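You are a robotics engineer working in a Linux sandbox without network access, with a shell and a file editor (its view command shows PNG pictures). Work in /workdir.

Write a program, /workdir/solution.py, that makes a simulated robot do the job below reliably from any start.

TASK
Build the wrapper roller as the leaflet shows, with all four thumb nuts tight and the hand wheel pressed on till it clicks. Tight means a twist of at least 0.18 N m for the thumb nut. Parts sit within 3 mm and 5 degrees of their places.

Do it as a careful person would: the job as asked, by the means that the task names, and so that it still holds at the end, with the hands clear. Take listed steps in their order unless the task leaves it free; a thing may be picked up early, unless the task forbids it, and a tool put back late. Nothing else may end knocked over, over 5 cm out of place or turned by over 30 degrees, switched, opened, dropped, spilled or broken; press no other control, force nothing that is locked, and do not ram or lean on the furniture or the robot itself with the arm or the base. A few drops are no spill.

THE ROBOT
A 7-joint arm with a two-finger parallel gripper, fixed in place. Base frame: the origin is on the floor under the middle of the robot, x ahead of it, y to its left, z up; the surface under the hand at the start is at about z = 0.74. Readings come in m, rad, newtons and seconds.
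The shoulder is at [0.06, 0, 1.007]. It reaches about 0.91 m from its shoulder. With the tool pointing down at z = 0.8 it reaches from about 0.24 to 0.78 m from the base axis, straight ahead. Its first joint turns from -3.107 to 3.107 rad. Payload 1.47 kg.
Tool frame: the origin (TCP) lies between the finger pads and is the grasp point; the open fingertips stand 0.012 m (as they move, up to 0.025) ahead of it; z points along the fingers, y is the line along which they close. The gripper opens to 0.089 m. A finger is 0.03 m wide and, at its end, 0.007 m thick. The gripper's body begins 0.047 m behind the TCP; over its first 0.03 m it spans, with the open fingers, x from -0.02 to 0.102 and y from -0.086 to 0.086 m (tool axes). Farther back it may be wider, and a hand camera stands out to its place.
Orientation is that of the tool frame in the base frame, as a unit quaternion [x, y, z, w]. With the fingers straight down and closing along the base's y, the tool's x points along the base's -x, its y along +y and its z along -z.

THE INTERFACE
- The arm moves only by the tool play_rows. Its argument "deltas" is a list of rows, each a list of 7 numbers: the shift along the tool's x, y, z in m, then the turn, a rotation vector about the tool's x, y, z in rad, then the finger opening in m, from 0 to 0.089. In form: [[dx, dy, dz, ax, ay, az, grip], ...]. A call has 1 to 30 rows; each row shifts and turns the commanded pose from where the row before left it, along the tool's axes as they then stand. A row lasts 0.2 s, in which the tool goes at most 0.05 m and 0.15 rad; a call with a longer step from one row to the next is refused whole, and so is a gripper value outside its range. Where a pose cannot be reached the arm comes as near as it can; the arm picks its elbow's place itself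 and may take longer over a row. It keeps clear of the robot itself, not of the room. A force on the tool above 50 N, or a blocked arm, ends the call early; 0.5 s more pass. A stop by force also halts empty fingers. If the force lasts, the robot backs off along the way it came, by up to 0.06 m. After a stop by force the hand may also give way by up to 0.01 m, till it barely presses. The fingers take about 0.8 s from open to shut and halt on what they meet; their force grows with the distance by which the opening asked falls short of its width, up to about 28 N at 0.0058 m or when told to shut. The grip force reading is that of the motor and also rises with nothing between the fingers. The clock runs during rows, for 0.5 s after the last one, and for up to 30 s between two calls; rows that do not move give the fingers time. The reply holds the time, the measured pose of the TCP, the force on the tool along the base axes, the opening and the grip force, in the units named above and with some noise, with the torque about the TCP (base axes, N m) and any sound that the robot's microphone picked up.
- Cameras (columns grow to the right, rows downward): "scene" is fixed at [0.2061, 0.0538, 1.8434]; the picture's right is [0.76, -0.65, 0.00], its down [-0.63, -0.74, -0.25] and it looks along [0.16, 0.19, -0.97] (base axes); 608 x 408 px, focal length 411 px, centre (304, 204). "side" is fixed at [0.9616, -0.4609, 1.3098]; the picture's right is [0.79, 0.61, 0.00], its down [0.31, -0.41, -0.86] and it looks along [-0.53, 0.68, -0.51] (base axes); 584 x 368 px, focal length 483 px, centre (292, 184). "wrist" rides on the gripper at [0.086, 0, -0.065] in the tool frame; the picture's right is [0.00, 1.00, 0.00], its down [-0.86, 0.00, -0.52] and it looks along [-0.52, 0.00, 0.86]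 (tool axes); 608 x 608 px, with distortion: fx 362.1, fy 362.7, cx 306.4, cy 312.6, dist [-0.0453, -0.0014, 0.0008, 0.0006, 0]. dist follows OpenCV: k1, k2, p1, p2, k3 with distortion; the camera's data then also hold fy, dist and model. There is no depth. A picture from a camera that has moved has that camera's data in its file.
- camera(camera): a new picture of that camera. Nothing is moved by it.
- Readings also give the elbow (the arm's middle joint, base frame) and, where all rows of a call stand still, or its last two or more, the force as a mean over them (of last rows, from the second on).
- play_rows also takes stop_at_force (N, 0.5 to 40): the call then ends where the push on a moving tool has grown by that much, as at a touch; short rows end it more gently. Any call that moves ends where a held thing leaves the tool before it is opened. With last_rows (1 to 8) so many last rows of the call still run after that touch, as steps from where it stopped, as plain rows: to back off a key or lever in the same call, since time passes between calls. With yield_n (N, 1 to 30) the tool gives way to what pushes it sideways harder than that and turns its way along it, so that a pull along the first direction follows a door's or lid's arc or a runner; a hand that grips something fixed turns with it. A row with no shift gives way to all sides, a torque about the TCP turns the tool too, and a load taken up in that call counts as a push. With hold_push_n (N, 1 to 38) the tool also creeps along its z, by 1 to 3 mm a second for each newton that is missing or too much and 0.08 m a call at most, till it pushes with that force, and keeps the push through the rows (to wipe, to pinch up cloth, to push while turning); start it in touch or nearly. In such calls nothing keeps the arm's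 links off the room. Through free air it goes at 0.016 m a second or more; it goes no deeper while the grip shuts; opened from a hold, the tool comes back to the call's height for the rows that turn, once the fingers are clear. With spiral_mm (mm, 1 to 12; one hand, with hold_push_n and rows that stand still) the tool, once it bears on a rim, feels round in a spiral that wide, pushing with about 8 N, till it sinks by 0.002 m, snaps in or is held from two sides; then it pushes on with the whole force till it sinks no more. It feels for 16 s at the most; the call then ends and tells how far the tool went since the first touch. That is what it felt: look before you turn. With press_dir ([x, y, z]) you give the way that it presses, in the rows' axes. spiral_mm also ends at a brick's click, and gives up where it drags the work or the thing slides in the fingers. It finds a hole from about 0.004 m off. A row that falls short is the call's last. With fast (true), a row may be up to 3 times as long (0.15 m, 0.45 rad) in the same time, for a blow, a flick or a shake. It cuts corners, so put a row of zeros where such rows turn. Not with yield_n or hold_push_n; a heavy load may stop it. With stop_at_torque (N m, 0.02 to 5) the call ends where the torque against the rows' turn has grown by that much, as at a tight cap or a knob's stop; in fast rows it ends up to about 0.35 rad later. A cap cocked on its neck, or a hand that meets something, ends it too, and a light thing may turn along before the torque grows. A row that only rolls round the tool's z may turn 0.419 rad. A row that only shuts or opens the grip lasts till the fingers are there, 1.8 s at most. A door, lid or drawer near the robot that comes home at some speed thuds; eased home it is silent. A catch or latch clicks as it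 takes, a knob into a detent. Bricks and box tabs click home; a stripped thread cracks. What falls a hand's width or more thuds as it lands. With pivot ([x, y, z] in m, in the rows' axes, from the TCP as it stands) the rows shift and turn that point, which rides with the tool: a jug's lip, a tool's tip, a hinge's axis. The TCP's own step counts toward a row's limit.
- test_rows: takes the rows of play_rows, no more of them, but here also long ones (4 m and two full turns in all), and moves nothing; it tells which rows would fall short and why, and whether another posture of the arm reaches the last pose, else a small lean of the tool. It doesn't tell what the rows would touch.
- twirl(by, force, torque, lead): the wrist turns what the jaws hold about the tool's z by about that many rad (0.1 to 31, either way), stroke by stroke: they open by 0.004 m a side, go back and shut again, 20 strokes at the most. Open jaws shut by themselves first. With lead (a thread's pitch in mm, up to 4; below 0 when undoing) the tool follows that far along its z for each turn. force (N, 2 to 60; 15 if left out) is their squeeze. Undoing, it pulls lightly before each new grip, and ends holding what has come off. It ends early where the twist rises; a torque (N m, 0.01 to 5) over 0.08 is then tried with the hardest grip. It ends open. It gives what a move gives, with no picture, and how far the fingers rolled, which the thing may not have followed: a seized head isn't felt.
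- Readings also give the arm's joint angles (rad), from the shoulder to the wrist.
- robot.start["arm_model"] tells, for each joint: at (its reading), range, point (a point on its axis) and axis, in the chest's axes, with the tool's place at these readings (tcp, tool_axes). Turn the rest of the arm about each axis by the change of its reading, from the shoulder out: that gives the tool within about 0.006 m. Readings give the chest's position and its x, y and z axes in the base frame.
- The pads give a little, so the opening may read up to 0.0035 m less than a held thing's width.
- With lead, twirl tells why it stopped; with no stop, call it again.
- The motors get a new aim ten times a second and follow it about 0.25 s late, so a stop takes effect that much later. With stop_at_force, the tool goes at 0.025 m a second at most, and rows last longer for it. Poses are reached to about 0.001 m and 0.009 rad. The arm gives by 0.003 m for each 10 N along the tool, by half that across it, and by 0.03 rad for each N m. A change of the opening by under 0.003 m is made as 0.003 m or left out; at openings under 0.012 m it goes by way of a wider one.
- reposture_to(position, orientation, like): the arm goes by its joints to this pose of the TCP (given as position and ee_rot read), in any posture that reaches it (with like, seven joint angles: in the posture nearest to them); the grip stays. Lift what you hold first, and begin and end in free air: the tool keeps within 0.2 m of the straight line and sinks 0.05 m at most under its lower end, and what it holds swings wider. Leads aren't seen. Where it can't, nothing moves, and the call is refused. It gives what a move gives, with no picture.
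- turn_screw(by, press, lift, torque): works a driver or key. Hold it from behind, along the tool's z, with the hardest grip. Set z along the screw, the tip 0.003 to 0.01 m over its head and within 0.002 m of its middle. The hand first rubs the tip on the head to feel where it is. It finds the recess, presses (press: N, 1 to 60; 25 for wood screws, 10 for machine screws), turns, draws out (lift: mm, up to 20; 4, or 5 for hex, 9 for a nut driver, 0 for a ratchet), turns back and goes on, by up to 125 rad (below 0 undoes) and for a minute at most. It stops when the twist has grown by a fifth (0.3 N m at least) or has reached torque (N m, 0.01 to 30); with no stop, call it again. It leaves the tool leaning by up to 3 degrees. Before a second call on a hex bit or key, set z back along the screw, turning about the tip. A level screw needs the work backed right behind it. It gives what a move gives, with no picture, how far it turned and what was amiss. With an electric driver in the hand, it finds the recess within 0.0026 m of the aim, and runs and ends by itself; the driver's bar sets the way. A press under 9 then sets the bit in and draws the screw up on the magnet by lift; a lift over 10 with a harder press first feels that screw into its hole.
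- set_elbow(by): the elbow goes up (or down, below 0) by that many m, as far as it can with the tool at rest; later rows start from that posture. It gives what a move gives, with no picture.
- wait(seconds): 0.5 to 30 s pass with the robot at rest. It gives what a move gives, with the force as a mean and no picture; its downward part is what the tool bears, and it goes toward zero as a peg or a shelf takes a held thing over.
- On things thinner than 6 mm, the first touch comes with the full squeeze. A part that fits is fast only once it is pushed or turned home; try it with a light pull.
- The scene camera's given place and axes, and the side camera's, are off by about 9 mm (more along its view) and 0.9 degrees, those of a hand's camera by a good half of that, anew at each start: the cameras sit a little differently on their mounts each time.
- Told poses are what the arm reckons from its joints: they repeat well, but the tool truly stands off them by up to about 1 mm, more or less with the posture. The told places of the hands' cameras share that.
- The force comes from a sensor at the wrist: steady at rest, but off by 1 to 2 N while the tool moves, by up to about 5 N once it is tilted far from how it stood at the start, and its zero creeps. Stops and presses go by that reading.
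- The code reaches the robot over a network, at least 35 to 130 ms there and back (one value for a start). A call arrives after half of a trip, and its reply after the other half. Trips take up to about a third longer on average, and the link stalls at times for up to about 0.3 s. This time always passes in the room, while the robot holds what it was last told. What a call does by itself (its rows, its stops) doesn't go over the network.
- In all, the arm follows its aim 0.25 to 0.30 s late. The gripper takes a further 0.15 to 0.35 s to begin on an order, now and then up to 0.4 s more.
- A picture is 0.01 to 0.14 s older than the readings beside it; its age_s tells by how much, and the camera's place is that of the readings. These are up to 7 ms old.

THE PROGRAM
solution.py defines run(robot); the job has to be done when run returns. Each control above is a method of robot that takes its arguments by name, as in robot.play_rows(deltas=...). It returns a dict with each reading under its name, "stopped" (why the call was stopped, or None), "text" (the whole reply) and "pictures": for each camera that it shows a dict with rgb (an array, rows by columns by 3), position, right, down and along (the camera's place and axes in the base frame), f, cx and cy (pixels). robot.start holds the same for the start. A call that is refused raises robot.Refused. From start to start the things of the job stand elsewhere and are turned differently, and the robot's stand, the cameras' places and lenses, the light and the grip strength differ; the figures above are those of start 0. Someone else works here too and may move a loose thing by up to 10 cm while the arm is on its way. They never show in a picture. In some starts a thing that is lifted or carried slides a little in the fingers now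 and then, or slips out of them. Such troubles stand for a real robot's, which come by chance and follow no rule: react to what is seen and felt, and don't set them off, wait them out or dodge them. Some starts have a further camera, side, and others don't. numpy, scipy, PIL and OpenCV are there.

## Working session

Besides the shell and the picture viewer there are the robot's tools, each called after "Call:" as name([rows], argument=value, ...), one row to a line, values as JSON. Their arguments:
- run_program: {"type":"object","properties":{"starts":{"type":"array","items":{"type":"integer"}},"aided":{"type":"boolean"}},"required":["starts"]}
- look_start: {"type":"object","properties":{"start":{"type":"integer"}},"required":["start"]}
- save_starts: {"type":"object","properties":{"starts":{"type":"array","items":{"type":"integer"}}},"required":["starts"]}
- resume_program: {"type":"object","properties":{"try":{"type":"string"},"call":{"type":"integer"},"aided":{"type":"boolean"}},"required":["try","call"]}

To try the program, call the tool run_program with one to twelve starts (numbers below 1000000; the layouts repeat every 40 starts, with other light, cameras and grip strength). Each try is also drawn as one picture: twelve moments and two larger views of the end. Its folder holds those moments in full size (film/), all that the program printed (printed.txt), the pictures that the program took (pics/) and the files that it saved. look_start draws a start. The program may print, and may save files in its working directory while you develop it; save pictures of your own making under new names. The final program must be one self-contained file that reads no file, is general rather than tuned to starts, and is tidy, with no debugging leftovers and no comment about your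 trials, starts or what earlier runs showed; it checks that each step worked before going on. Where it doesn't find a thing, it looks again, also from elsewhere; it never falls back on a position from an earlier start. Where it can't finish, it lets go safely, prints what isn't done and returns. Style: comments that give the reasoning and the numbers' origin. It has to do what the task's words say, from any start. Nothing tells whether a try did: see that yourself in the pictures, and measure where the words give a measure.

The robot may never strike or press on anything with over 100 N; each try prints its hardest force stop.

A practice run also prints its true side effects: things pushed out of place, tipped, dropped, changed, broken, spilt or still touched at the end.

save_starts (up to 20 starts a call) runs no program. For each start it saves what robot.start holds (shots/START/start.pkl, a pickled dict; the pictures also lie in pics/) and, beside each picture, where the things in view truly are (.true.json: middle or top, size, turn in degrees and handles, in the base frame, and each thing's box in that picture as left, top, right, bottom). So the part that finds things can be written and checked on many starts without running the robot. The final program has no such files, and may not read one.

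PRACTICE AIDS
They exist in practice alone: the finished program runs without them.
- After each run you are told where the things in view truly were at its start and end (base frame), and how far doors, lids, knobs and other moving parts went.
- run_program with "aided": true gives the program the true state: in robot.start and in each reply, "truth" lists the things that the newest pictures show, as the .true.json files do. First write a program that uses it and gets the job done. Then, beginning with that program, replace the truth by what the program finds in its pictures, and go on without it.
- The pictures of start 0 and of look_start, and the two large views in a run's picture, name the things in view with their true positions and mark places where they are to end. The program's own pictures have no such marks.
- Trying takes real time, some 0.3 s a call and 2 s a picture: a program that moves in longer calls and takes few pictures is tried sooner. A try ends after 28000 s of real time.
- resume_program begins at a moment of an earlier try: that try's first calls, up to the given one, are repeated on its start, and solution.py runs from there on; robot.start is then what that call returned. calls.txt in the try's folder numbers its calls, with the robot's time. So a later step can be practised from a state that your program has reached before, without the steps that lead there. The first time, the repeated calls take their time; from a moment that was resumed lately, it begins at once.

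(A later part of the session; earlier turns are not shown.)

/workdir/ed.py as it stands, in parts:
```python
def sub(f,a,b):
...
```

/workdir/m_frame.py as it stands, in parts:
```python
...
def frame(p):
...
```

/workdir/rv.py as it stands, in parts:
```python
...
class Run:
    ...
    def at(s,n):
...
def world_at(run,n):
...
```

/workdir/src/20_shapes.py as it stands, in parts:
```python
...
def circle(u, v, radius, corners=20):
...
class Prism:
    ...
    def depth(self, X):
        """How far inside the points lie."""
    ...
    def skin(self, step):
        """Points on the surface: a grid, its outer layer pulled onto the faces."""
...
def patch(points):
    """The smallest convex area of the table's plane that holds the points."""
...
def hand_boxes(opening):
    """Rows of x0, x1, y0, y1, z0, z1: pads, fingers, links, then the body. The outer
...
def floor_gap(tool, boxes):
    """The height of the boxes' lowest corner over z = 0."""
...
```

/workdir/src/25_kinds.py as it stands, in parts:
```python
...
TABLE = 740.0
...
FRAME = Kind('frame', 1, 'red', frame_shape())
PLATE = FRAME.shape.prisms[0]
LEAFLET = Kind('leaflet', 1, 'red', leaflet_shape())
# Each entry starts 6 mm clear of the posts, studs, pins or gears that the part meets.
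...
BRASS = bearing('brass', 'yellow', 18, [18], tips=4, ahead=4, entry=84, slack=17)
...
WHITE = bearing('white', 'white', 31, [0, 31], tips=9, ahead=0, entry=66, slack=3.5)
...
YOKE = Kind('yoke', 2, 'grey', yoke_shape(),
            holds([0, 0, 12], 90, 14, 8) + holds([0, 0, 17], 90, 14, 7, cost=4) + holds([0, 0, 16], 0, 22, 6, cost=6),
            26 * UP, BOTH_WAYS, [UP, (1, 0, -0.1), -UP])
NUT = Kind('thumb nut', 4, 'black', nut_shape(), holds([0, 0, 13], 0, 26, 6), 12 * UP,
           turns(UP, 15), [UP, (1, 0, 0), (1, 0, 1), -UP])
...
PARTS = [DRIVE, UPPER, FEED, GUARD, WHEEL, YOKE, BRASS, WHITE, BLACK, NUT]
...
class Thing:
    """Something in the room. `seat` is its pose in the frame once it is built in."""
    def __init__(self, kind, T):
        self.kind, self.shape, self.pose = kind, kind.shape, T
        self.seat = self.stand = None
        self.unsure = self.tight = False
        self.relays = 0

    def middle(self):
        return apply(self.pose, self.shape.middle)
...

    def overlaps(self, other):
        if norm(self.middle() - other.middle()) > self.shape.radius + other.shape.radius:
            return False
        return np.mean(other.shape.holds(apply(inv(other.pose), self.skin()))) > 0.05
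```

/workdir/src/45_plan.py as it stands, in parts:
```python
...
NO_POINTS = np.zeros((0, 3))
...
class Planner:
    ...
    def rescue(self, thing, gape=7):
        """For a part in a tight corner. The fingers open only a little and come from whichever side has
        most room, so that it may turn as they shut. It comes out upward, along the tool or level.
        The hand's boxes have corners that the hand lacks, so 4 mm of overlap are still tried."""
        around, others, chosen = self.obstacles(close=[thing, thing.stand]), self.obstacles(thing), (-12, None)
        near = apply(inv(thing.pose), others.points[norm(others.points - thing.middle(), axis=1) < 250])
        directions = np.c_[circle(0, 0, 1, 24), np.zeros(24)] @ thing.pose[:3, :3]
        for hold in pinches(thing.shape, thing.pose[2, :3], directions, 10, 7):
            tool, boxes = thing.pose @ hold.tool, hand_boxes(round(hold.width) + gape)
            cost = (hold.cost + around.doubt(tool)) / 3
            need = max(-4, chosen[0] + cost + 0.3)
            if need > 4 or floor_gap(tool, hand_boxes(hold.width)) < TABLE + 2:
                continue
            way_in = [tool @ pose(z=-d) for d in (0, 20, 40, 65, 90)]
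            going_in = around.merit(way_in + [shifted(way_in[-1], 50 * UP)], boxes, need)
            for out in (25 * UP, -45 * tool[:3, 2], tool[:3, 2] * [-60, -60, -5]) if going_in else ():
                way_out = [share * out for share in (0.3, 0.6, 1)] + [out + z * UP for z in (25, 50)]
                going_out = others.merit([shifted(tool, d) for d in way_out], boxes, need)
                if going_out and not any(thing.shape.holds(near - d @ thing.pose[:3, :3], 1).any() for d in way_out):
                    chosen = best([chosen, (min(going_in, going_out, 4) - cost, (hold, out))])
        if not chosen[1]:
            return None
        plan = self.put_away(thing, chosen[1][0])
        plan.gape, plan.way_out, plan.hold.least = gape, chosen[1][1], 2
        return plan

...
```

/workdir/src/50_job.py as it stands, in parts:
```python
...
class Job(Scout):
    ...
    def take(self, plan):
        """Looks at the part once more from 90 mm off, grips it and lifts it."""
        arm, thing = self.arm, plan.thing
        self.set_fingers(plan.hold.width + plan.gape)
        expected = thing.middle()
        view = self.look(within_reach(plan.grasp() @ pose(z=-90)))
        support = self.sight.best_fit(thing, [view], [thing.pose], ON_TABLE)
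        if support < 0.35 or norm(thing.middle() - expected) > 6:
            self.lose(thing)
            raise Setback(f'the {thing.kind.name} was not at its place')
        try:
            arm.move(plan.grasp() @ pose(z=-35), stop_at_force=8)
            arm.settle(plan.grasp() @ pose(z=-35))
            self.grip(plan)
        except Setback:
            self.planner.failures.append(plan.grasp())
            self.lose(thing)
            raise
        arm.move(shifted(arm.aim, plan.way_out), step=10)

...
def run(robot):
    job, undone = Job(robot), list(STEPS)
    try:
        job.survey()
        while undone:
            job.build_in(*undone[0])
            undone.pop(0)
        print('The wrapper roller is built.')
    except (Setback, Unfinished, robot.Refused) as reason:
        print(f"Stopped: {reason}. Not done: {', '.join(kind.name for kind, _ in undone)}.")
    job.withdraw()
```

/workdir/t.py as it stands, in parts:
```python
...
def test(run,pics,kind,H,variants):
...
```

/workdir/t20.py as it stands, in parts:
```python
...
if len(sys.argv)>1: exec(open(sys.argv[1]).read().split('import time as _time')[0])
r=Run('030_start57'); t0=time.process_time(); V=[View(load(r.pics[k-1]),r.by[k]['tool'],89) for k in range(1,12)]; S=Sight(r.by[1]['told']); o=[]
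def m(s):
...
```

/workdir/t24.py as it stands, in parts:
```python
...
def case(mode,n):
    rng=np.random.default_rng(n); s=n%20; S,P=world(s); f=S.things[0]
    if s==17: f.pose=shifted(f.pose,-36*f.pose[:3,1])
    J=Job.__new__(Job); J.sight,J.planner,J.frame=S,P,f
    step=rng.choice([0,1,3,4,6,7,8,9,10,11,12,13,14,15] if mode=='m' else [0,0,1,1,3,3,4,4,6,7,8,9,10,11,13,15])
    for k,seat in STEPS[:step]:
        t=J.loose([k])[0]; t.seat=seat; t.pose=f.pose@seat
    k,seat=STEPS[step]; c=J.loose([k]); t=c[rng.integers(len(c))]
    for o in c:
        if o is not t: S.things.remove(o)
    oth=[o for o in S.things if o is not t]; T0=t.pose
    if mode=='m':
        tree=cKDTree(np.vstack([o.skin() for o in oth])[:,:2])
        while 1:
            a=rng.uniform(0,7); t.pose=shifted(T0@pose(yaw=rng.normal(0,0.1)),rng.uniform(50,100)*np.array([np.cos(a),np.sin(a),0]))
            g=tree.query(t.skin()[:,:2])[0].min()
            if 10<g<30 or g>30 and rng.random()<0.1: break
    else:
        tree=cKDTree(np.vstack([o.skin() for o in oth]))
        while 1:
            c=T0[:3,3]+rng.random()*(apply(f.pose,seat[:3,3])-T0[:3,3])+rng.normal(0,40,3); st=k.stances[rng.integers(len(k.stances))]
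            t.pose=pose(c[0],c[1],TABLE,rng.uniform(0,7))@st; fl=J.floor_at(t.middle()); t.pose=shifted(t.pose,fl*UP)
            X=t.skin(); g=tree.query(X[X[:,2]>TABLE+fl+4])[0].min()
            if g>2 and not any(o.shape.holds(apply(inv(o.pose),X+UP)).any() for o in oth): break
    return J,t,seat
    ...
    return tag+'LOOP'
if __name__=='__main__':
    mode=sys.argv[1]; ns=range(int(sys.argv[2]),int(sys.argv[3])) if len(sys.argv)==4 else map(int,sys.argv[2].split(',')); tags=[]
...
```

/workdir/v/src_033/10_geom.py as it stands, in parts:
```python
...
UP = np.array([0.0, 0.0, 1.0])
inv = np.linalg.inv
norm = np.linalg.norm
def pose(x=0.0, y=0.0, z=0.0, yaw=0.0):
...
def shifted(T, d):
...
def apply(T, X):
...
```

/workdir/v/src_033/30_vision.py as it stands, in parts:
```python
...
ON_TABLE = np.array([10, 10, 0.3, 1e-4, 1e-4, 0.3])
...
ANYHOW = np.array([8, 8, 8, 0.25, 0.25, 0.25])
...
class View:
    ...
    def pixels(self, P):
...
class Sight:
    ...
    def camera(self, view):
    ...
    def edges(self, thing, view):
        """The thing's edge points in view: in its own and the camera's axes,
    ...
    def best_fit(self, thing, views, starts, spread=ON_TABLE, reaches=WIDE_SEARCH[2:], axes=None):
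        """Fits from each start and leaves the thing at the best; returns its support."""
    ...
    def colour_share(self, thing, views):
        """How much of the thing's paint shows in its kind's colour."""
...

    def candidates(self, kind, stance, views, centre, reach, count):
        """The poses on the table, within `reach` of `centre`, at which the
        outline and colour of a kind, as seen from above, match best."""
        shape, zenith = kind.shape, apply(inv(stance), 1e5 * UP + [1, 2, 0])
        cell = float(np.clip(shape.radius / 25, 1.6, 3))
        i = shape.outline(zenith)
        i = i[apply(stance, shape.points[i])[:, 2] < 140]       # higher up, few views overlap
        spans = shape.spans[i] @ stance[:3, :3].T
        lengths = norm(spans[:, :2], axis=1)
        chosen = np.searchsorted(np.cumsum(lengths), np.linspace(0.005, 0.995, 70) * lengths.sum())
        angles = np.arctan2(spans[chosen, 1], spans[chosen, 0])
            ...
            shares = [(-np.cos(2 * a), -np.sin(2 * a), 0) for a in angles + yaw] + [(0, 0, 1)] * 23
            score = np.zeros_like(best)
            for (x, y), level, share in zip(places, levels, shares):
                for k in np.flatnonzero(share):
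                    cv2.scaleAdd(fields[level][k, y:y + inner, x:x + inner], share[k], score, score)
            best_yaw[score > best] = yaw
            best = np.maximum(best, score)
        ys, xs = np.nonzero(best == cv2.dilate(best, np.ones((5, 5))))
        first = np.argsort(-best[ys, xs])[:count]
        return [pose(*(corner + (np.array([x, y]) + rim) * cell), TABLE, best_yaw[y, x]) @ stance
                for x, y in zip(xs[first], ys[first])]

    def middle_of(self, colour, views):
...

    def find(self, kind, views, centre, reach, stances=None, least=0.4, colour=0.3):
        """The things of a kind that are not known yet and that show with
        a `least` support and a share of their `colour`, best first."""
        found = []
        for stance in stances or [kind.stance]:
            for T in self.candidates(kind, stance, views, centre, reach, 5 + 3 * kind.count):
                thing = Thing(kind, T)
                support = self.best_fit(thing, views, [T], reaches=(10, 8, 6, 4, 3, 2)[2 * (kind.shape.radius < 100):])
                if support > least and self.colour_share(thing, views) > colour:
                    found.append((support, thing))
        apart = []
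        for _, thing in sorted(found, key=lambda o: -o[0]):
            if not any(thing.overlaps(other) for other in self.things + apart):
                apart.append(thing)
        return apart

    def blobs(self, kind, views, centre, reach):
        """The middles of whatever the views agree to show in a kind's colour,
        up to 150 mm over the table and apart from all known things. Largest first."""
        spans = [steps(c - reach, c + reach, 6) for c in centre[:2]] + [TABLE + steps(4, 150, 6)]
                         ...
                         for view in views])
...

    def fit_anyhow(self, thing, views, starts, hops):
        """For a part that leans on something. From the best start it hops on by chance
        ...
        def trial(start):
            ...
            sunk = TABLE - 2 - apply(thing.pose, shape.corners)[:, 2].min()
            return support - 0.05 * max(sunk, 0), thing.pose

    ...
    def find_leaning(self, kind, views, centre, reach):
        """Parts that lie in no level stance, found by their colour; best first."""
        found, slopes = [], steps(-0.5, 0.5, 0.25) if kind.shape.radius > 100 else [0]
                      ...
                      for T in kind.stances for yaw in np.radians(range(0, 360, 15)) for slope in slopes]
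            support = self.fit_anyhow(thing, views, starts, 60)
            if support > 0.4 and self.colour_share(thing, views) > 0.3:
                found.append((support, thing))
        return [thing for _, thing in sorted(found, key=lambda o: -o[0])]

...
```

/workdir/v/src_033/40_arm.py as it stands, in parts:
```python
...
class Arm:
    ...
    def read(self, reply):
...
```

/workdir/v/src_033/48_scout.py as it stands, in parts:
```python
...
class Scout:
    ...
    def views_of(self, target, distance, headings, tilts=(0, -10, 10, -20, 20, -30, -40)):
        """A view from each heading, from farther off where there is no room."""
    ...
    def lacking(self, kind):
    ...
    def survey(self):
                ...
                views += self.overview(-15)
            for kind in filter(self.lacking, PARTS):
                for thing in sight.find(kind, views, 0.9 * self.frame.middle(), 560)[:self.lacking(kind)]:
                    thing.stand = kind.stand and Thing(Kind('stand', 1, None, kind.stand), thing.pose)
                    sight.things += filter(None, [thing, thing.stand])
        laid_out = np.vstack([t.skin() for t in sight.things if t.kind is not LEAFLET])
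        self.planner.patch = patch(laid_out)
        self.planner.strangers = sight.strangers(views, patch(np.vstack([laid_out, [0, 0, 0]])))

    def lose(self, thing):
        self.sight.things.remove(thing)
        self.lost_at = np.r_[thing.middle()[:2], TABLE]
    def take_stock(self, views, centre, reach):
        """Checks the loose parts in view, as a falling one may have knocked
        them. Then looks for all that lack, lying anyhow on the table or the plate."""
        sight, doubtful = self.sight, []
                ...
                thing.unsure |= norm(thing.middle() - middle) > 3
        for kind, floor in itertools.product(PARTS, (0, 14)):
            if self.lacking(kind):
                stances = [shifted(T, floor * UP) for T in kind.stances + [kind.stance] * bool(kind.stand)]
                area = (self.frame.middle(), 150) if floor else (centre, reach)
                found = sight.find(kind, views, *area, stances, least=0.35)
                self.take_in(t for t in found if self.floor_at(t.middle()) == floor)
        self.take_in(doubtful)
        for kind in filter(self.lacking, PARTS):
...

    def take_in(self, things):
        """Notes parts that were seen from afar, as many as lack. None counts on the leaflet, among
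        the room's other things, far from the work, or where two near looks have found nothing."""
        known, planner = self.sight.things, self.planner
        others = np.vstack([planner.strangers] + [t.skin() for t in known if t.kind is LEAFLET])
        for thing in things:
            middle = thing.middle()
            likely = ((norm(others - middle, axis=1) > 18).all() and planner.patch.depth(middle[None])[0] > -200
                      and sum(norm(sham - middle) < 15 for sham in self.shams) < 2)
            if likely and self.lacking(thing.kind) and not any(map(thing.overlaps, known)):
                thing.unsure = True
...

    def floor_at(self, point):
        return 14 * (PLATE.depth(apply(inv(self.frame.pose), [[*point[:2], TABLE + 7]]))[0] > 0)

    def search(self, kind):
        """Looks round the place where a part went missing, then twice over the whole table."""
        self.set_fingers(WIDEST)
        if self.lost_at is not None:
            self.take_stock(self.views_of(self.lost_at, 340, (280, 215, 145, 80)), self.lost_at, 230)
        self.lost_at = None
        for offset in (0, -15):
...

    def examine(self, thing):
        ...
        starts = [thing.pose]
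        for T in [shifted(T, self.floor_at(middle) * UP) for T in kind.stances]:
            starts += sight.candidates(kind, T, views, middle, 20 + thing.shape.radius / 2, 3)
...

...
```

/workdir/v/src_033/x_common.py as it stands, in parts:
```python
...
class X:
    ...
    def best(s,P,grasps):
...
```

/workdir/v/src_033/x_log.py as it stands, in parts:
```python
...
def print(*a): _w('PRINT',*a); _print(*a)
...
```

```bash
cd /workdir; for s in 169 172 173 176; do echo == $s; grep -E "INJECT|STOCK|EXAMINE|RESCUE|TAKE|PRINT|line " runs/035_start$s/log.txt | grep -v injected | sed -E 's/^t *[0-9]+ c *[0-9]+ //; s/hold w/w/; s/-0\.00/0/g; s/0\.00/0/g; s/1\.00/1/g; s/array//g; s/gone \[\] //; s/Setback: //; s/.feed \([^)]*\).,? ?//' | cut -c1-130 | grep -B3 -A1 -E "PRINT|RESCUE.*None" | uniq | head -42; done; cat runs/035*/log.txt | grep -c INJECT
```

```text
== 169
STOCK p163 unsure ['hand (609 170 773 up 0 0 1)', 'yoke(537 321 764 up 0 0 1)']
EXAMINE p168 yoke(537 322 764 up 0 0 1) 0.67 
TAKE yoke(148 724 750 up 0 0 1) final w14 c4.7 lean 6
PRINT FAILED yoke there is no place for the yoke
TAKE thumb(511 190 749 up 0 0 1) final w26 c0.0 lean 0
== 172
TAKE brass(323 431 749 up 0 0 1) final w21 c0.0 lean 0
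TAKE drive(246 617 761 up 0 0 1) final w30 c0.0 lean 4
TAKE white(151 383 756 up 0 0 1) final w21 c0.0 lean 0
PRINT the fingers missed the white bearing
STOCK p50 unsure ['white(143 437 756 up 0 0 1)', 'black(395 678 754 up 0 0 1)']
--
STOCK p156 unsure ['yoke(530 377 763 up 1 0 -0.10)']
EXAMINE p161 yoke(539 364 748 up -0.34 -0.02 -0.94) 0.69 
TAKE yoke(245 300 750 up 0 0 1) final w14 c0.0 lean 0
RESCUE yoke(539 364 748 up -0.34 -0.02 -0.94) [-19. -38.   8.] None
TAKE gear (421 169 790 up 0 0 1) RELAY w46 c0.0 lean 0
RESCUE yoke(539 364 748 up -0.34 -0.02 -0.94) [-19. -38.   8.] None
PRINT FAILED yoke no yoke can be taken
TAKE thumb(245 486 749 up 0 0 1) final w26 c0.0 lean 0
== 173
TAKE brass(303 474 749 up 0 0 1) final w21 c0.0 lean 0
PRINT the fingers missed the brass bearing
STOCK p23 unsure ['brass(289 526 749 up 0 0 1)']
--
TAKE white(399 222 755 up 0 0 1) final w21 c0.0 lean 0
INJECT at -2 50 z99
STOCK p83 unsure ['gear (803 150 789 up 0 0 1)', 'white(604 233 770 up 0 1 0)']
PRINT the white bearing was not at its place
STOCK p92 unsure ['gear (803 150 789 up 0 0 1)', 'white(647 283 770 up 0 0.01 1)']
--
TAKE yoke(383 224 749 up 1 0 -0.10) RELAY w22 c10.3 lean 60
EXAMINE p166 yoke(384 222 750 up 0 0 1) 0.65 
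TAKE yoke(384 222 750 up 0 0 1) final w14 c0.0 lean 0
PRINT a part slipped out of the fingers
STOCK p171 unsure ['gear (803 150 789 up 0 0 1)', 'thumb(691 110 749 up 0 0 1)', 'yoke(470 318 750 up 0 0 1)']
== 176
EXAMINE p98 black(508 -13 754 up 0 0 1) 0.77 
TAKE black(725 80 754 up 0 0 1) final w21 c1.4 lean 12
TAKE black(508 -13 754 up 0 0 1) RELAY w32 c6.7 lean 6
PRINT the black bearing was not at its place
STOCK p113 unsure ['black(727 128 754 up 0 0 1)']
--
STOCK p151 unsure []
STOCK p162 unsure []
STOCK p173 unsure ['yoke(476 -181 764 up 0 0 -1)']
PRINT the yoke was not at its place
STOCK p182 unsure []
STOCK p193 unsure []
STOCK p204 unsure ['yoke(477 -182 764 up 0 0 -1)']
PRINT the yoke was not at its place
STOCK p213 unsure []
STOCK p224 unsure ['yoke(481 -129 764 up 0 0 -1)']
PRINT the yoke was not at its place
STOCK p233 unsure []
STOCK p244 unsure ['yoke(481 -130 764 up 0 0 -1)']
PRINT the yoke was not at its place
STOCK p253 unsure []
STOCK p264 unsure ['yoke(251 -524 752 up 0.96 0.07 -0.26)']
PRINT the yoke was not at its place
STOCK p273 unsure []
--
TAKE yoke(370 -121 750 up 0 0 1) final w14 c0.0 lean 0
STOCK p310 unsure []
STOCK p321 unsure []
PRINT FAILED yoke no yoke was found
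TAKE thumb(448 -338 749 up 0 0 1) final w26 c0.0 lean 0
54
```

```bash
cd /workdir; export OMP_NUM_THREADS=1 OPENBLAS_NUM_THREADS=1; cat > t27.py <<'E'
from rv import *
def crop(run,n,c,size=200,half=60):
    S,v,h,x=Run(run).at(n); im=((v.image[:,:,::-1]/16)**2-8).clip(0,255).astype(np.uint8)
    uv=v.pixels(apply(inv(S.camera(v)),[c]))[0]; sc=size/(2*half); A=np.array([[sc,0,size/2-sc*uv[0]],[0,sc,size/2-sc*uv[1]]])
    return cv2.warpAffine(im,A,(size,size),flags=cv2.INTER_CUBIC)
CASES=[('035_start137',range(200,204),(605,395,759)),('035_start160',range(188,192),(476,134,759)),('035_start161',range(82,86),(463,-276,769))]
if __name__=='__main__':
    import re
    L=open('runs/035_start176/log.txt').read(); i=L.index('FAILED'); j=L.rindex('INJECT',0,i); n=int(re.search(r'STOCK p(\d+)',L[j:]).group(1)); print(n)
    CASES.append(('035_start176',range(n-3,n+1),(453,-167,760)))
    cv2.imwrite('v/a.png',np.vstack([np.hstack([crop(r,n,c,250) for n in ns]) for r,ns,c in CASES]))
E
python t27.py
```

```text
151
```

View /workdir/v/a.png

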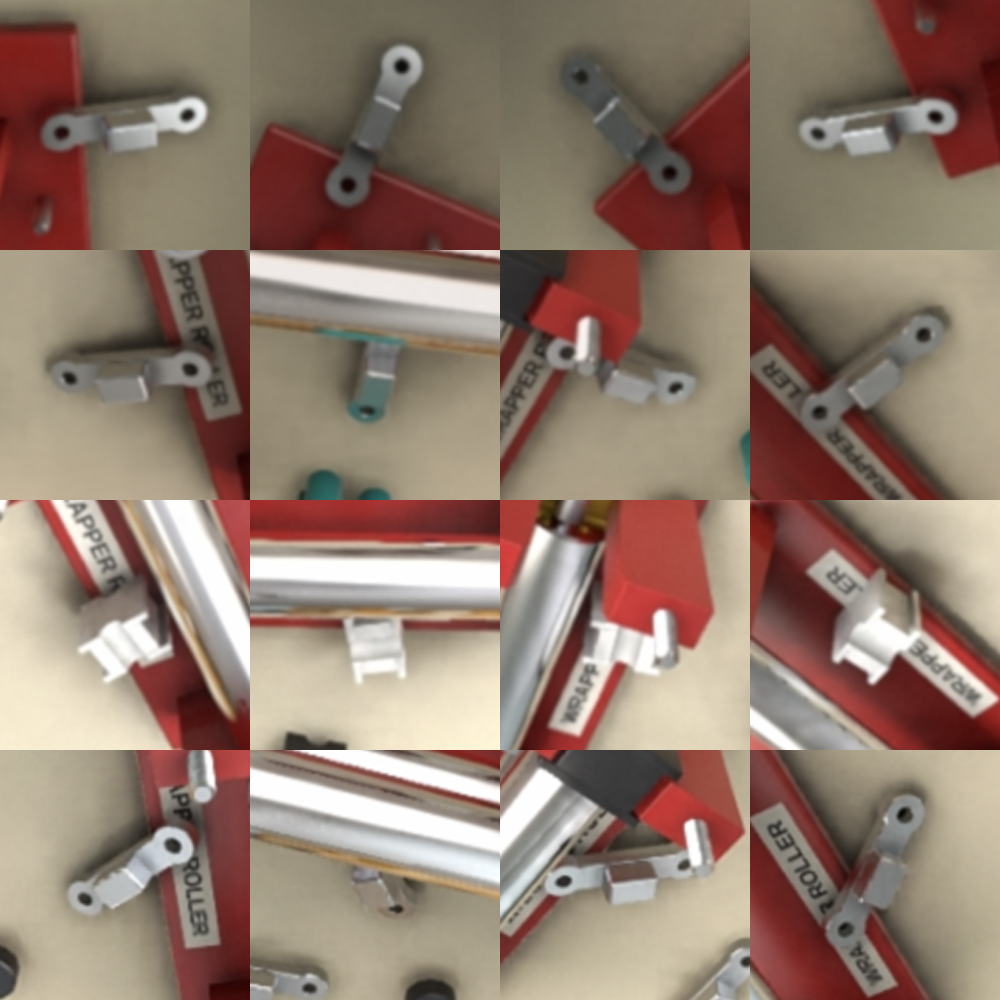

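```bash
cd /workdir; export OMP_NUM_THREADS=1 OPENBLAS_NUM_THREADS=1; cat > t28.py <<'E'
from rv import *
CASES=[('035_start137',203,YOKE,(605,395,759)),('035_start160',191,YOKE,(476,134,759)),('035_start161',85,WHITE,(463,-276,769)),('035_start176',151,YOKE,(453,-167,760)),
 ('035_start172',156,YOKE,(444,355,764)),('035_start137',182,YOKE,(574,199,759)),('035_start160',87,WHITE,(566,219,769)),('035_start173',83,WHITE,(647,283,770)),('035_start160',25,BRASS,(669,289,756)),('035_start160',246,NUT,(482,182,763)),('030_start57',64,WHITE,(0,0,0))]
def setup(run,n):
    r,S,P,v=world_at(run,n); V=[r.at(k)[1] for k in range(n-3,n+1)]
    J=Job.__new__(Job); J.sight,J.planner,J.frame,J.shams=S,P,S.things[0],[]; return r,J,V
if __name__=='__main__':
  for run,n,kind,c in CASES[int(sys.argv[1])::2]:
    r,J,V=setup(run,n); S=J.sight; t0=time.time(); out=[]
    for floor in (0,7,14):
        for st in kind.stances:
            for T in S.candidates(kind,shifted(st,floor*UP),V,J.frame.middle(),190,5):
                t=Thing(kind,T); s=S.best_fit(t,V,[T],ANYHOW if floor==7 else ON_TABLE,(8,6,4,3,2)); X=t.skin()
                sunk=max(p.depth(apply(inv(J.frame.pose),X)).max() for p in FRAME.shape.prisms)
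                if not any(t.overlaps(o) for o in S.things[1:]): out.append((s,floor,S.colour_share(t,V),norm(t.middle()-c),sunk,sum(S.edges(t,v)[3].sum() for v in V),apply(inv(J.frame.pose),t.middle()).round()))
    print(run,kind.name,'%.0fs'%(time.time()-t0)); seen=[]
    for o in sorted(out,key=lambda o:-o[0]):
        if len(seen)<4 and all(norm(o[6]-x)>15 for x in seen): seen.append(o[6]); print('   s%.2f fl%d col%.2f d%.0f sunk%.0f amount%.0f'%o[:6],o[6])
E
python t28.py 0 > v/m.txt 2>&1 & python t28.py 1 > v/d.txt 2>&1; wait; cat v/m.txt v/d.txt
```

```text
035_start137 yoke 17s
   s0.73 fl7 col0.73 d1 sunk-0 amount534 [-89.  91.  20.]
   s0.49 fl7 col0.85 d140 sunk-137 amount425 [-36. 220.  16.]
   s0.49 fl7 col0.76 d154 sunk-139 amount431 [-12. 223.  10.]
   s0.45 fl7 col0.69 d117 sunk-121 amount466 [-66. 205.  13.]
035_start161 white bearing 17s
   s0.64 fl7 col0.60 d1 sunk1 amount356 [ 22. -42.  29.]
   s0.37 fl7 col0.21 d197 sunk-59 amount102 [188.  63.  20.]
   s0.35 fl0 col0.08 d33 sunk7 amount167 [ 33. -13.  15.]
   s0.32 fl7 col0.26 d32 sunk6 amount165 [  8. -13.  25.]
035_start172 yoke 18s
   s0.68 fl7 col0.74 d99 sunk7 amount276 [ 10. -43.  13.]
   s0.66 fl7 col0.82 d98 sunk7 amount258 [ -6. -42.  12.]
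   s0.62 fl14 col0.67 d1 sunk0 amount422 [-3. 55. 24.]
   s0.59 fl7 col0.26 d55 sunk3 amount78 [25.  8. 21.]
035_start160 white bearing 15s
   s0.70 fl14 col0.62 d1 sunk0 amount404 [21. 48. 29.]
   s0.43 fl7 col1.00 d160 sunk-116 amount120 [ -1. 205.  13.]
   s0.39 fl14 col0.28 d71 sunk0 amount175 [ 13. -23.  30.]
   s0.38 fl14 col0.35 d75 sunk0 amount201 [ -3. -23.  30.]
035_start160 brass bearing 20s
   s0.60 fl7 col0.89 d91 sunk-14 amount345 [96. 96. 16.]
   s0.46 fl14 col0.00 d218 sunk7 amount23 [-89.  -2.  24.]
   s0.33 fl0 col0.00 d227 sunk6 amount156 [-40. -40.   9.]
   s0.32 fl0 col0.00 d221 sunk6 amount146 [-21. -40.   9.]
030_start57 white bearing 14s
   s0.62 fl7 col0.79 d952 sunk-6 amount415 [-153.  -65.   11.]
   s0.52 fl7 col0.00 d1160 sunk-124 amount139 [-35. 208.  19.]
   s0.31 fl14 col0.00 d1177 sunk-132 amount42 [-24. 219.  30.]
   s0.05 fl14 col0.00 d1034 sunk0 amount107 [-9.  1. 30.]
035_start160 yoke 19s
   s0.59 fl0 col0.12 d70 sunk7 amount192 [-45. -48.   9.]
   s0.57 fl0 col0.81 d49 sunk6 amount162 [-15. -41.  10.]
   s0.51 fl0 col0.16 d56 sunk7 amount201 [-29. -47.   9.]
   s0.42 fl0 col0.82 d36 sunk6 amount163 [  9. -41.  10.]
035_start176 yoke 18s
   s0.48 fl7 col0.00 d62 sunk5 amount108 [10. -6. 19.]
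   s0.37 fl7 col0.77 d217 sunk-65 amount537 [ 16. 149.  16.]
   s0.34 fl7 col0.80 d224 sunk-71 amount548 [ 35. 156.  16.]
   s0.33 fl14 col0.74 d228 sunk-72 amount579 [ 49. 157.  23.]
035_start137 yoke 18s
   s0.57 fl0 col0.82 d50 sunk6 amount162 [-15. -41.  10.]
   s0.54 fl0 col0.11 d72 sunk7 amount195 [-45. -47.   9.]
   s0.51 fl0 col0.15 d58 sunk7 amount201 [-29. -47.   9.]
   s0.45 fl7 col0.96 d286 sunk-107 amount80 [-87. 191.  16.]
035_start173 white bearing 19s
   s0.68 fl14 col0.53 d1 sunk0 amount449 [-1. 42. 29.]
   s0.43 fl14 col0.36 d66 sunk0 amount266 [-14. -24.  30.]
   s0.41 fl0 col0.18 d70 sunk6 amount134 [-28. -21.  16.]
   s0.40 fl14 col0.38 d65 sunk0 amount269 [  3. -23.  30.]
035_start160 thumb nut 16s
   s0.54 fl14 col0.76 d0 sunk0 amount100 [-12. -37.  23.]
   s0.38 fl0 col0.00 d150 sunk7 amount137 [99. 63.  9.]
   s0.31 fl7 col0.38 d36 sunk6 amount171 [ 21. -51.  17.]
   s0.24 fl0 col0.07 d66 sunk-29 amount266 [ 15. -96.   9.]
```

```bash
cd /workdir; export OMP_NUM_THREADS=1 OPENBLAS_NUM_THREADS=1; cat > t29.py <<'E'
from t28 import *
for run,n,kind,c in [CASES[i] for i in (2,6)]:
    r,J,V=setup(run,n); S=J.sight; print(run,[k.name for k in PARTS if J.lacking(k)],[round(v.tool[2,3]) for v in V])
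    for st in kind.stances:
        for T in S.candidates(kind,shifted(st,14*UP),V,J.frame.middle(),150,11):
            t=Thing(kind,T); m=t.middle(); s=S.best_fit(t,V,[T],reaches=(6,4,3,2))
            if norm(m-c)<20 or s>0.35: print('  ',st[2,:3].round(),'d0 %.0f d %.0f s%.2f col%.2f'%(norm(m-c),norm(t.middle()-c),s,S.colour_share(t,V)),[o.kind.name for o in S.things if t.overlaps(o)],J.floor_at(t.middle()))
E
python t29.py; grep -A3 "INJECT at 21 -41" runs/035_start161/log.txt | cut -c1-200;  grep -A3 "INJECT at 22 48" runs/035_start160/log.txt | cut -c1-200
```

```text
035_start161 ['white bearing'] [964, 964, 963, 964]
   [0. 0. 1.] d0 1 d 1 s0.64 col0.60 ['frame'] 14
   [0. 0. 1.] d0 16 d 17 s0.22 col0.38 ['frame'] 14
   [0. 0. 1.] d0 14 d 15 s0.05 col0.33 ['frame'] 14
   [0. 0. 1.] d0 15 d 16 s0.01 col0.43 ['frame'] 14
   [0. 0. 1.] d0 16 d 17 s0.08 col0.40 ['frame'] 14
   [1. 0. 0.] d0 7 d 7 s0.10 col0.62 ['frame'] 14
   [1. 0. 0.] d0 7 d 6 s0.21 col0.64 ['frame'] 14
   [1. 0. 0.] d0 6 d 7 s0.12 col0.55 ['frame'] 14
   [1. 0. 0.] d0 8 d 7 s0.07 col0.56 ['frame'] 14
035_start160 ['white bearing'] [973, 973, 973, 973]
   [0. 0. 1.] d0 1 d 1 s0.70 col0.62 ['frame'] 14
   [0. 0. 1.] d0 15 d 17 s0.18 col0.42 ['frame'] 14
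   [1. 0. 0.] d0 6 d 5 s0.34 col0.56 ['frame'] 14
   [1. 0. 0.] d0 6 d 6 s0.19 col0.47 ['frame'] 14
   [1. 0. 0.] d0 6 d 5 s0.34 col0.45 ['frame'] 14
   [1. 0. 0.] d0 6 d 6 s0.19 col0.55 ['frame'] 14
   [-0.  1.  0.] d0 75 d 74 s0.38 col0.35 [] 14
   [-0.  1.  0.] d0 76 d 75 s0.38 col0.35 [] 14
   [-0.  1.  0.] d0 72 d 71 s0.39 col0.28 [] 14
   [-0.  1.  0.] d0 75 d 73 s0.36 col0.23 [] 14
   [-0.  1.  0.] d0 73 d 72 s0.44 col0.28 [] 14
t1085 c566 INJECT at 21 -41 z124
t1087 c567 PRINT Setback: injected
t1087 c567 LOSE white(464 -275 846 up 0.01 0.00 1.00) p81 0.70 
t1110 c586 STOCK p85 gone [] unsure []
t1138 c593 INJECT at 22 48 z124
t1139 c594 PRINT Setback: injected
t1139 c594 LOSE white(566 219 845 up -0.00 0.00 1.00) p83 0.76 
t1163 c613 STOCK p87 gone ['feed (762 15 777 up -0.00 -0.00 1.00)'] unsure ['feed (755 24 777 up 0.00 0.00 1.00)', 'white(499 186 770 up -0.00 1.00 0.00)']
```

```bash
cd /workdir; export OMP_NUM_THREADS=1 OPENBLAS_NUM_THREADS=1; python - <<'E'
from ed import sub
sub('25_kinds.py','''    def overlaps(self, other):
        if norm''','''    def overlaps(self, other):
        """To stand on the other does not count, so it is lifted by 2 mm for the test."""
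        if norm''')
sub('25_kinds.py','apply(inv(other.pose), self.skin()))) > 0.05','apply(inv(other.pose), self.skin() + 2 * UP))) > 0.05')
sub('25_kinds.py','''        self.relays = 0

    def middle''','''        self.relays = self.support = 0

    def middle''')
sub('30_vision.py','''    def candidates(self, kind, stance, views, centre, reach, count):
        """The poses on the table, within `reach` of `centre`, at which the
        outline and colour of a kind, as seen from above, match best."""''','''    def candidates(self, kind, stance, views, centre, reach, count, allowed=None):
        """The poses on the table, within `reach` of `centre`, at which the outline and colour
        of a kind, as seen from above, match best. `allowed` tells where its middle may be."""''')
sub('30_vision.py','''        first = np.argsort(-best[ys, xs])[:count]
        return [pose(*(corner + (np.array([x, y]) + rim) * cell), TABLE, best_yaw[y, x]) @ stance
                for x, y in zip(xs[first], ys[first])]
''','''        order = np.argsort(-best[ys, xs])
        poses = (pose(*(corner + (np.array([x, y]) + rim) * cell), TABLE, best_yaw[y, x]) @ stance
                 for x, y in zip(xs[order], ys[order]))
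        return list(itertools.islice((T for T in poses if not allowed or allowed(apply(T, shape.middle))), count))
''')
s=open('src/30_vision.py').read()
a=s.index("    def find(self, kind"); b=s.index("    def blobs(")
s=s[:a]+'''    def find(self, kind, views, centre, reach, stances=None, allowed=None, spread=ON_TABLE, least=0.4, colour=0.3):
        """The things of a kind that are not known yet and that show with
        a `least` support and a share of their `colour`, best first."""
        found, reaches = [], (10, 8, 6, 4, 3, 2) if kind.shape.radius >= 100 else (6, 4, 3, 2)
        for stance in stances or [kind.stance]:
            for T in self.candidates(kind, stance, views, centre, reach, 5 + 3 * kind.count, allowed):
                thing = Thing(kind, T)
                thing.support = self.best_fit(thing, views, [T], spread, reaches)
                if thing.support > least and self.colour_share(thing, views) > colour:
                    found.append(thing)
        apart = []
        for thing in sorted(found, key=lambda t: -t.support):
            if not any(thing.overlaps(other) for other in self.things + apart):
                apart.append(thing)
        return apart

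'''+s[b:]
open('src/30_vision.py','w').write(s)
sub('30_vision.py','''            return support - 0.05 * max(sunk, 0), thing.pose''','''            inside = any(thing.overlaps(other) for other in self.things if other.kind is FRAME)
            return support - 0.05 * max(sunk, 0) - 0.4 * inside, thing.pose''')
sub('30_vision.py','''            support = self.fit_anyhow(thing, views, starts, 60)
            if support > 0.4 and self.colour_share(thing, views) > 0.3:
                found.append((support, thing))
        return [thing for _, thing in sorted(found, key=lambda o: -o[0])]''','''            thing.support = self.fit_anyhow(thing, views, starts, 60)
            if thing.support > 0.4 and self.colour_share(thing, views) > 0.3:
                found.append(thing)
        return found''')
sub('30_vision.py','found by their colour; best first."""','found by their colour."""')
sub('48_scout.py','''        for kind, floor in itertools.product(PARTS, (0, 14)):
            if self.lacking(kind):
                stances = [shifted(T, floor * UP) for T in kind.stances + [kind.stance] * bool(kind.stand)]
                area = (self.frame.middle(), 150) if floor else (centre, reach)
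                found = sight.find(kind, views, *area, stances, least=0.35)
                self.take_in(t for t in found if self.floor_at(t.middle()) == floor)
''','''        for kind in filter(self.lacking, PARTS):
            stances, plate = kind.stances + [kind.stance] * bool(kind.stand), (self.frame.middle(), 170)
            # On the table, on the 14 mm plate, or with one end on each.
            self.take_in(
                sight.find(kind, views, centre, reach, stances, lambda X: self.over_plate(X) < 0, least=0.35)
                + sight.find(kind, views, *plate, [shifted(T, 14 * UP) for T in stances],
                             lambda X: self.over_plate(X) > -3, least=0.35)
                + sight.find(kind, views, *plate, [shifted(T, 9 * UP) for T in stances],
                             lambda X: -kind.shape.radius < self.over_plate(X) < 0, ANYHOW, least=0.45))
''')
sub('48_scout.py','''them. Then looks for all that lack, lying anyhow on the table or the plate."""''','''them. Then looks for all that lack, however they lie."""''')
sub('48_scout.py','''        """Notes parts that were seen from afar, as many as lack. None counts on the leaflet, among
        the room's other things, far from the work, or where two near looks have found nothing."""
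        known, planner = self.sight.things, self.planner
        others = np.vstack([planner.strangers] + [t.skin() for t in known if t.kind is LEAFLET])
        for thing in things:
            middle = thing.middle()
            likely = ((norm(others - middle, axis=1) > 18).all() and planner.patch.depth(middle[None])[0] > -200
                      and sum(norm(sham - middle) < 15 for sham in self.shams) < 2)
''','''        """Notes the best of the parts seen from afar, as many as lack. None counts under the leaflet, among
        the room's other things, far from the work, or where two near looks have found nothing."""
        known, planner = self.sight.things, self.planner
        easel = np.vstack([NO_POINTS] + [t.skin() for t in known if t.kind is LEAFLET])
        for thing in sorted(things, key=lambda t: -t.support):
            middle = thing.middle()
            likely = ((norm(planner.strangers - middle, axis=1) > 18).all()
                      and (norm((easel - middle)[:, :2], axis=1) > 8).all()
                      and planner.patch.depth(middle[None])[0] > -200
                      and sum(norm(sham - middle) < 15 for sham in self.shams) < 2)
''')
sub('48_scout.py','''    def floor_at(self, point):
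        return 14 * (PLATE.depth(apply(inv(self.frame.pose), [[*point[:2], TABLE + 7]]))[0] > 0)
''','''    def over_plate(self, point):
        """How far inside the rim of the frame's plate a point lies, seen from above."""
        return PLATE_AREA.depth(apply(inv(self.frame.pose), [point]))[0]
''')
sub('25_kinds.py','PLATE = FRAME.shape.prisms[0]\n','PLATE = patch(FRAME.shape.prisms[0].corners)\n')
sub('48_scout.py','PLATE_AREA','PLATE')
sub('48_scout.py','shifted(T, self.floor_at(middle) * UP)','shifted(T, 14 * (self.over_plate(middle) > 0) * UP)')
sub('48_scout.py','''        if self.lost_at is not None:
            self.take_stock(self.views_of(self.lost_at, 340, (280, 215, 145, 80)), self.lost_at, 230)
''','''        views = [] if self.lost_at is None else self.views_of(self.lost_at, 340, (280, 215, 145, 80))
        if views:
            self.take_stock(views, self.lost_at, 230)
''')
sub('45_plan.py','floor_gap(tool, hand_boxes(hold.width)) < TABLE + 2:','floor_gap(tool, hand_boxes(hold.width)) < foot + 2:')
sub('45_plan.py','''        directions = np.c_[circle(0, 0, 1, 24), np.zeros(24)] @ thing.pose[:3, :3]
''','''        directions = np.c_[circle(0, 0, 1, 24), np.zeros(24)] @ thing.pose[:3, :3]
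        foot = apply(thing.pose, thing.shape.corners)[:, 2].min()
''')
sub('50_job.py','''    except (Setback, Unfinished, robot.Refused) as reason:
''','''    except Exception as reason:     # whatever it is, the hand has to be taken clear
''')
s=open('t24.py').read().replace('fl=J.floor_at(t.middle())','fl=14*(J.over_plate(t.middle())>0)'); open('t24.py','w').write(s)
E
cat > t29.py <<'E'
from t28 import *
for run,n,kind,c in CASES[int(sys.argv[1])::2]:
    r,J,V=setup(run,n); S=J.sight; t0=time.time(); old=list(S.things); c0=apply(S.camera(V[0]),[0,0,340])
    J.take_stock(V,c0,230)
    print(run,n,'%.0fs'%(time.time()-t0),[(t.kind.name[:5],round(t.support,2),'d%.0f'%norm(t.middle()-c),t.pose[2,:3].round(1).tolist()) for t in S.things if t not in old])
E
python t29.py 0 > v/m.txt 2>&1 & python t29.py 1 > v/d.txt 2>&1; wait; cat v/m.txt v/d.txt; grep -n "PLATE" src/[0-9]*.py | cut -c1-150
```

```text
035_start137 203 23s [('yoke', np.float64(0.73), 'd1', [-0.0, 0.2, 1.0])]
035_start161 85 22s [('white', np.float64(0.64), 'd1', [-0.0, 0.0, 1.0])]
035_start172 156 25s [('yoke', np.float64(0.62), 'd1', [0.0, -0.0, 1.0])]
035_start160 87 55s [('feed ', np.float64(0.75), 'd272', [0.0, 0.0, 1.0]), ('white', np.float64(0.7), 'd1', [0.0, -0.0, 1.0])]
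035_start160 25 28s [('brass', np.float64(0.6), 'd91', [-0.0, 1.0, 0.0])]
030_start57 64 22s [('white', np.float64(0.61), 'd951', [1.0, -0.0, 0.0])]
035_start160 191 27s [('yoke', np.float64(0.39), 'd46', [1.0, 0.0, -0.1])]
035_start176 151 127s []
035_start137 182 24s [('yoke', np.float64(0.42), 'd46', [-0.0, 0.0, -1.0])]
035_start173 83 21s [('white', np.float64(0.68), 'd1', [-0.0, -0.0, 1.0])]
035_start160 246 31s [('thumb', np.float64(0.54), 'd0', [-0.0, -0.0, 1.0])]
src/25_kinds.py:204:PLATE = patch(FRAME.shape.prisms[0].corners)
src/45_plan.py:276:            behind = apply(frame.pose, [x, side * ((side * PLATE.corners[:, 1]).max() + 13), 2.5])
src/48_scout.py:156:        return PLATE.depth(apply(inv(self.frame.pose), [point]))[0]
```

```bash
cd /workdir && cat mk.sh && wc -l src/*.py && ls
```

```text
#!/bin/bash
cd /workdir; cat src/[0-9]*.py "$@" > solution.py; python3 -m py_compile solution.py && wc -l solution.py
    76 src/10_geom.py
   181 src/20_shapes.py
   267 src/25_kinds.py
   372 src/30_vision.py
   205 src/40_arm.py
   305 src/45_plan.py
   265 src/48_scout.py
   287 src/50_job.py
    79 src/x_arm0.py
    31 src/x_common.py
    39 src/x_data.py
    39 src/x_drop.py
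    14 src/x_exp.py
    71 src/x_log.py
    10 src/x_mech.py
    33 src/x_tight.py
  2274 total
__pycache__
base.py
cal.pkl
ds.py
dv.py
ed.py
ev.py
geo.py
lg.sh
lst.py
m_frame.py
m_parts.py
mfit.py
mk.sh
mont.py
pf.pkl
pf2.pkl
pics
rl.sh
runs
rv.py
shots
solution.py
src
st.py
start0
t.py
t10.py
t11.py
t12.py
t13.py
t14.py
t15.py
t16.py
t17.py
t18.py
t19.py
t2.py
t20.py
t21.py
t22.py
t23.py
t24.py
t25.py
t26.py
t27.py
t28.py
t29.py
t3.py
t4.py
t5.py
t6.py
t7.py
t8.py
t9.py
v
```

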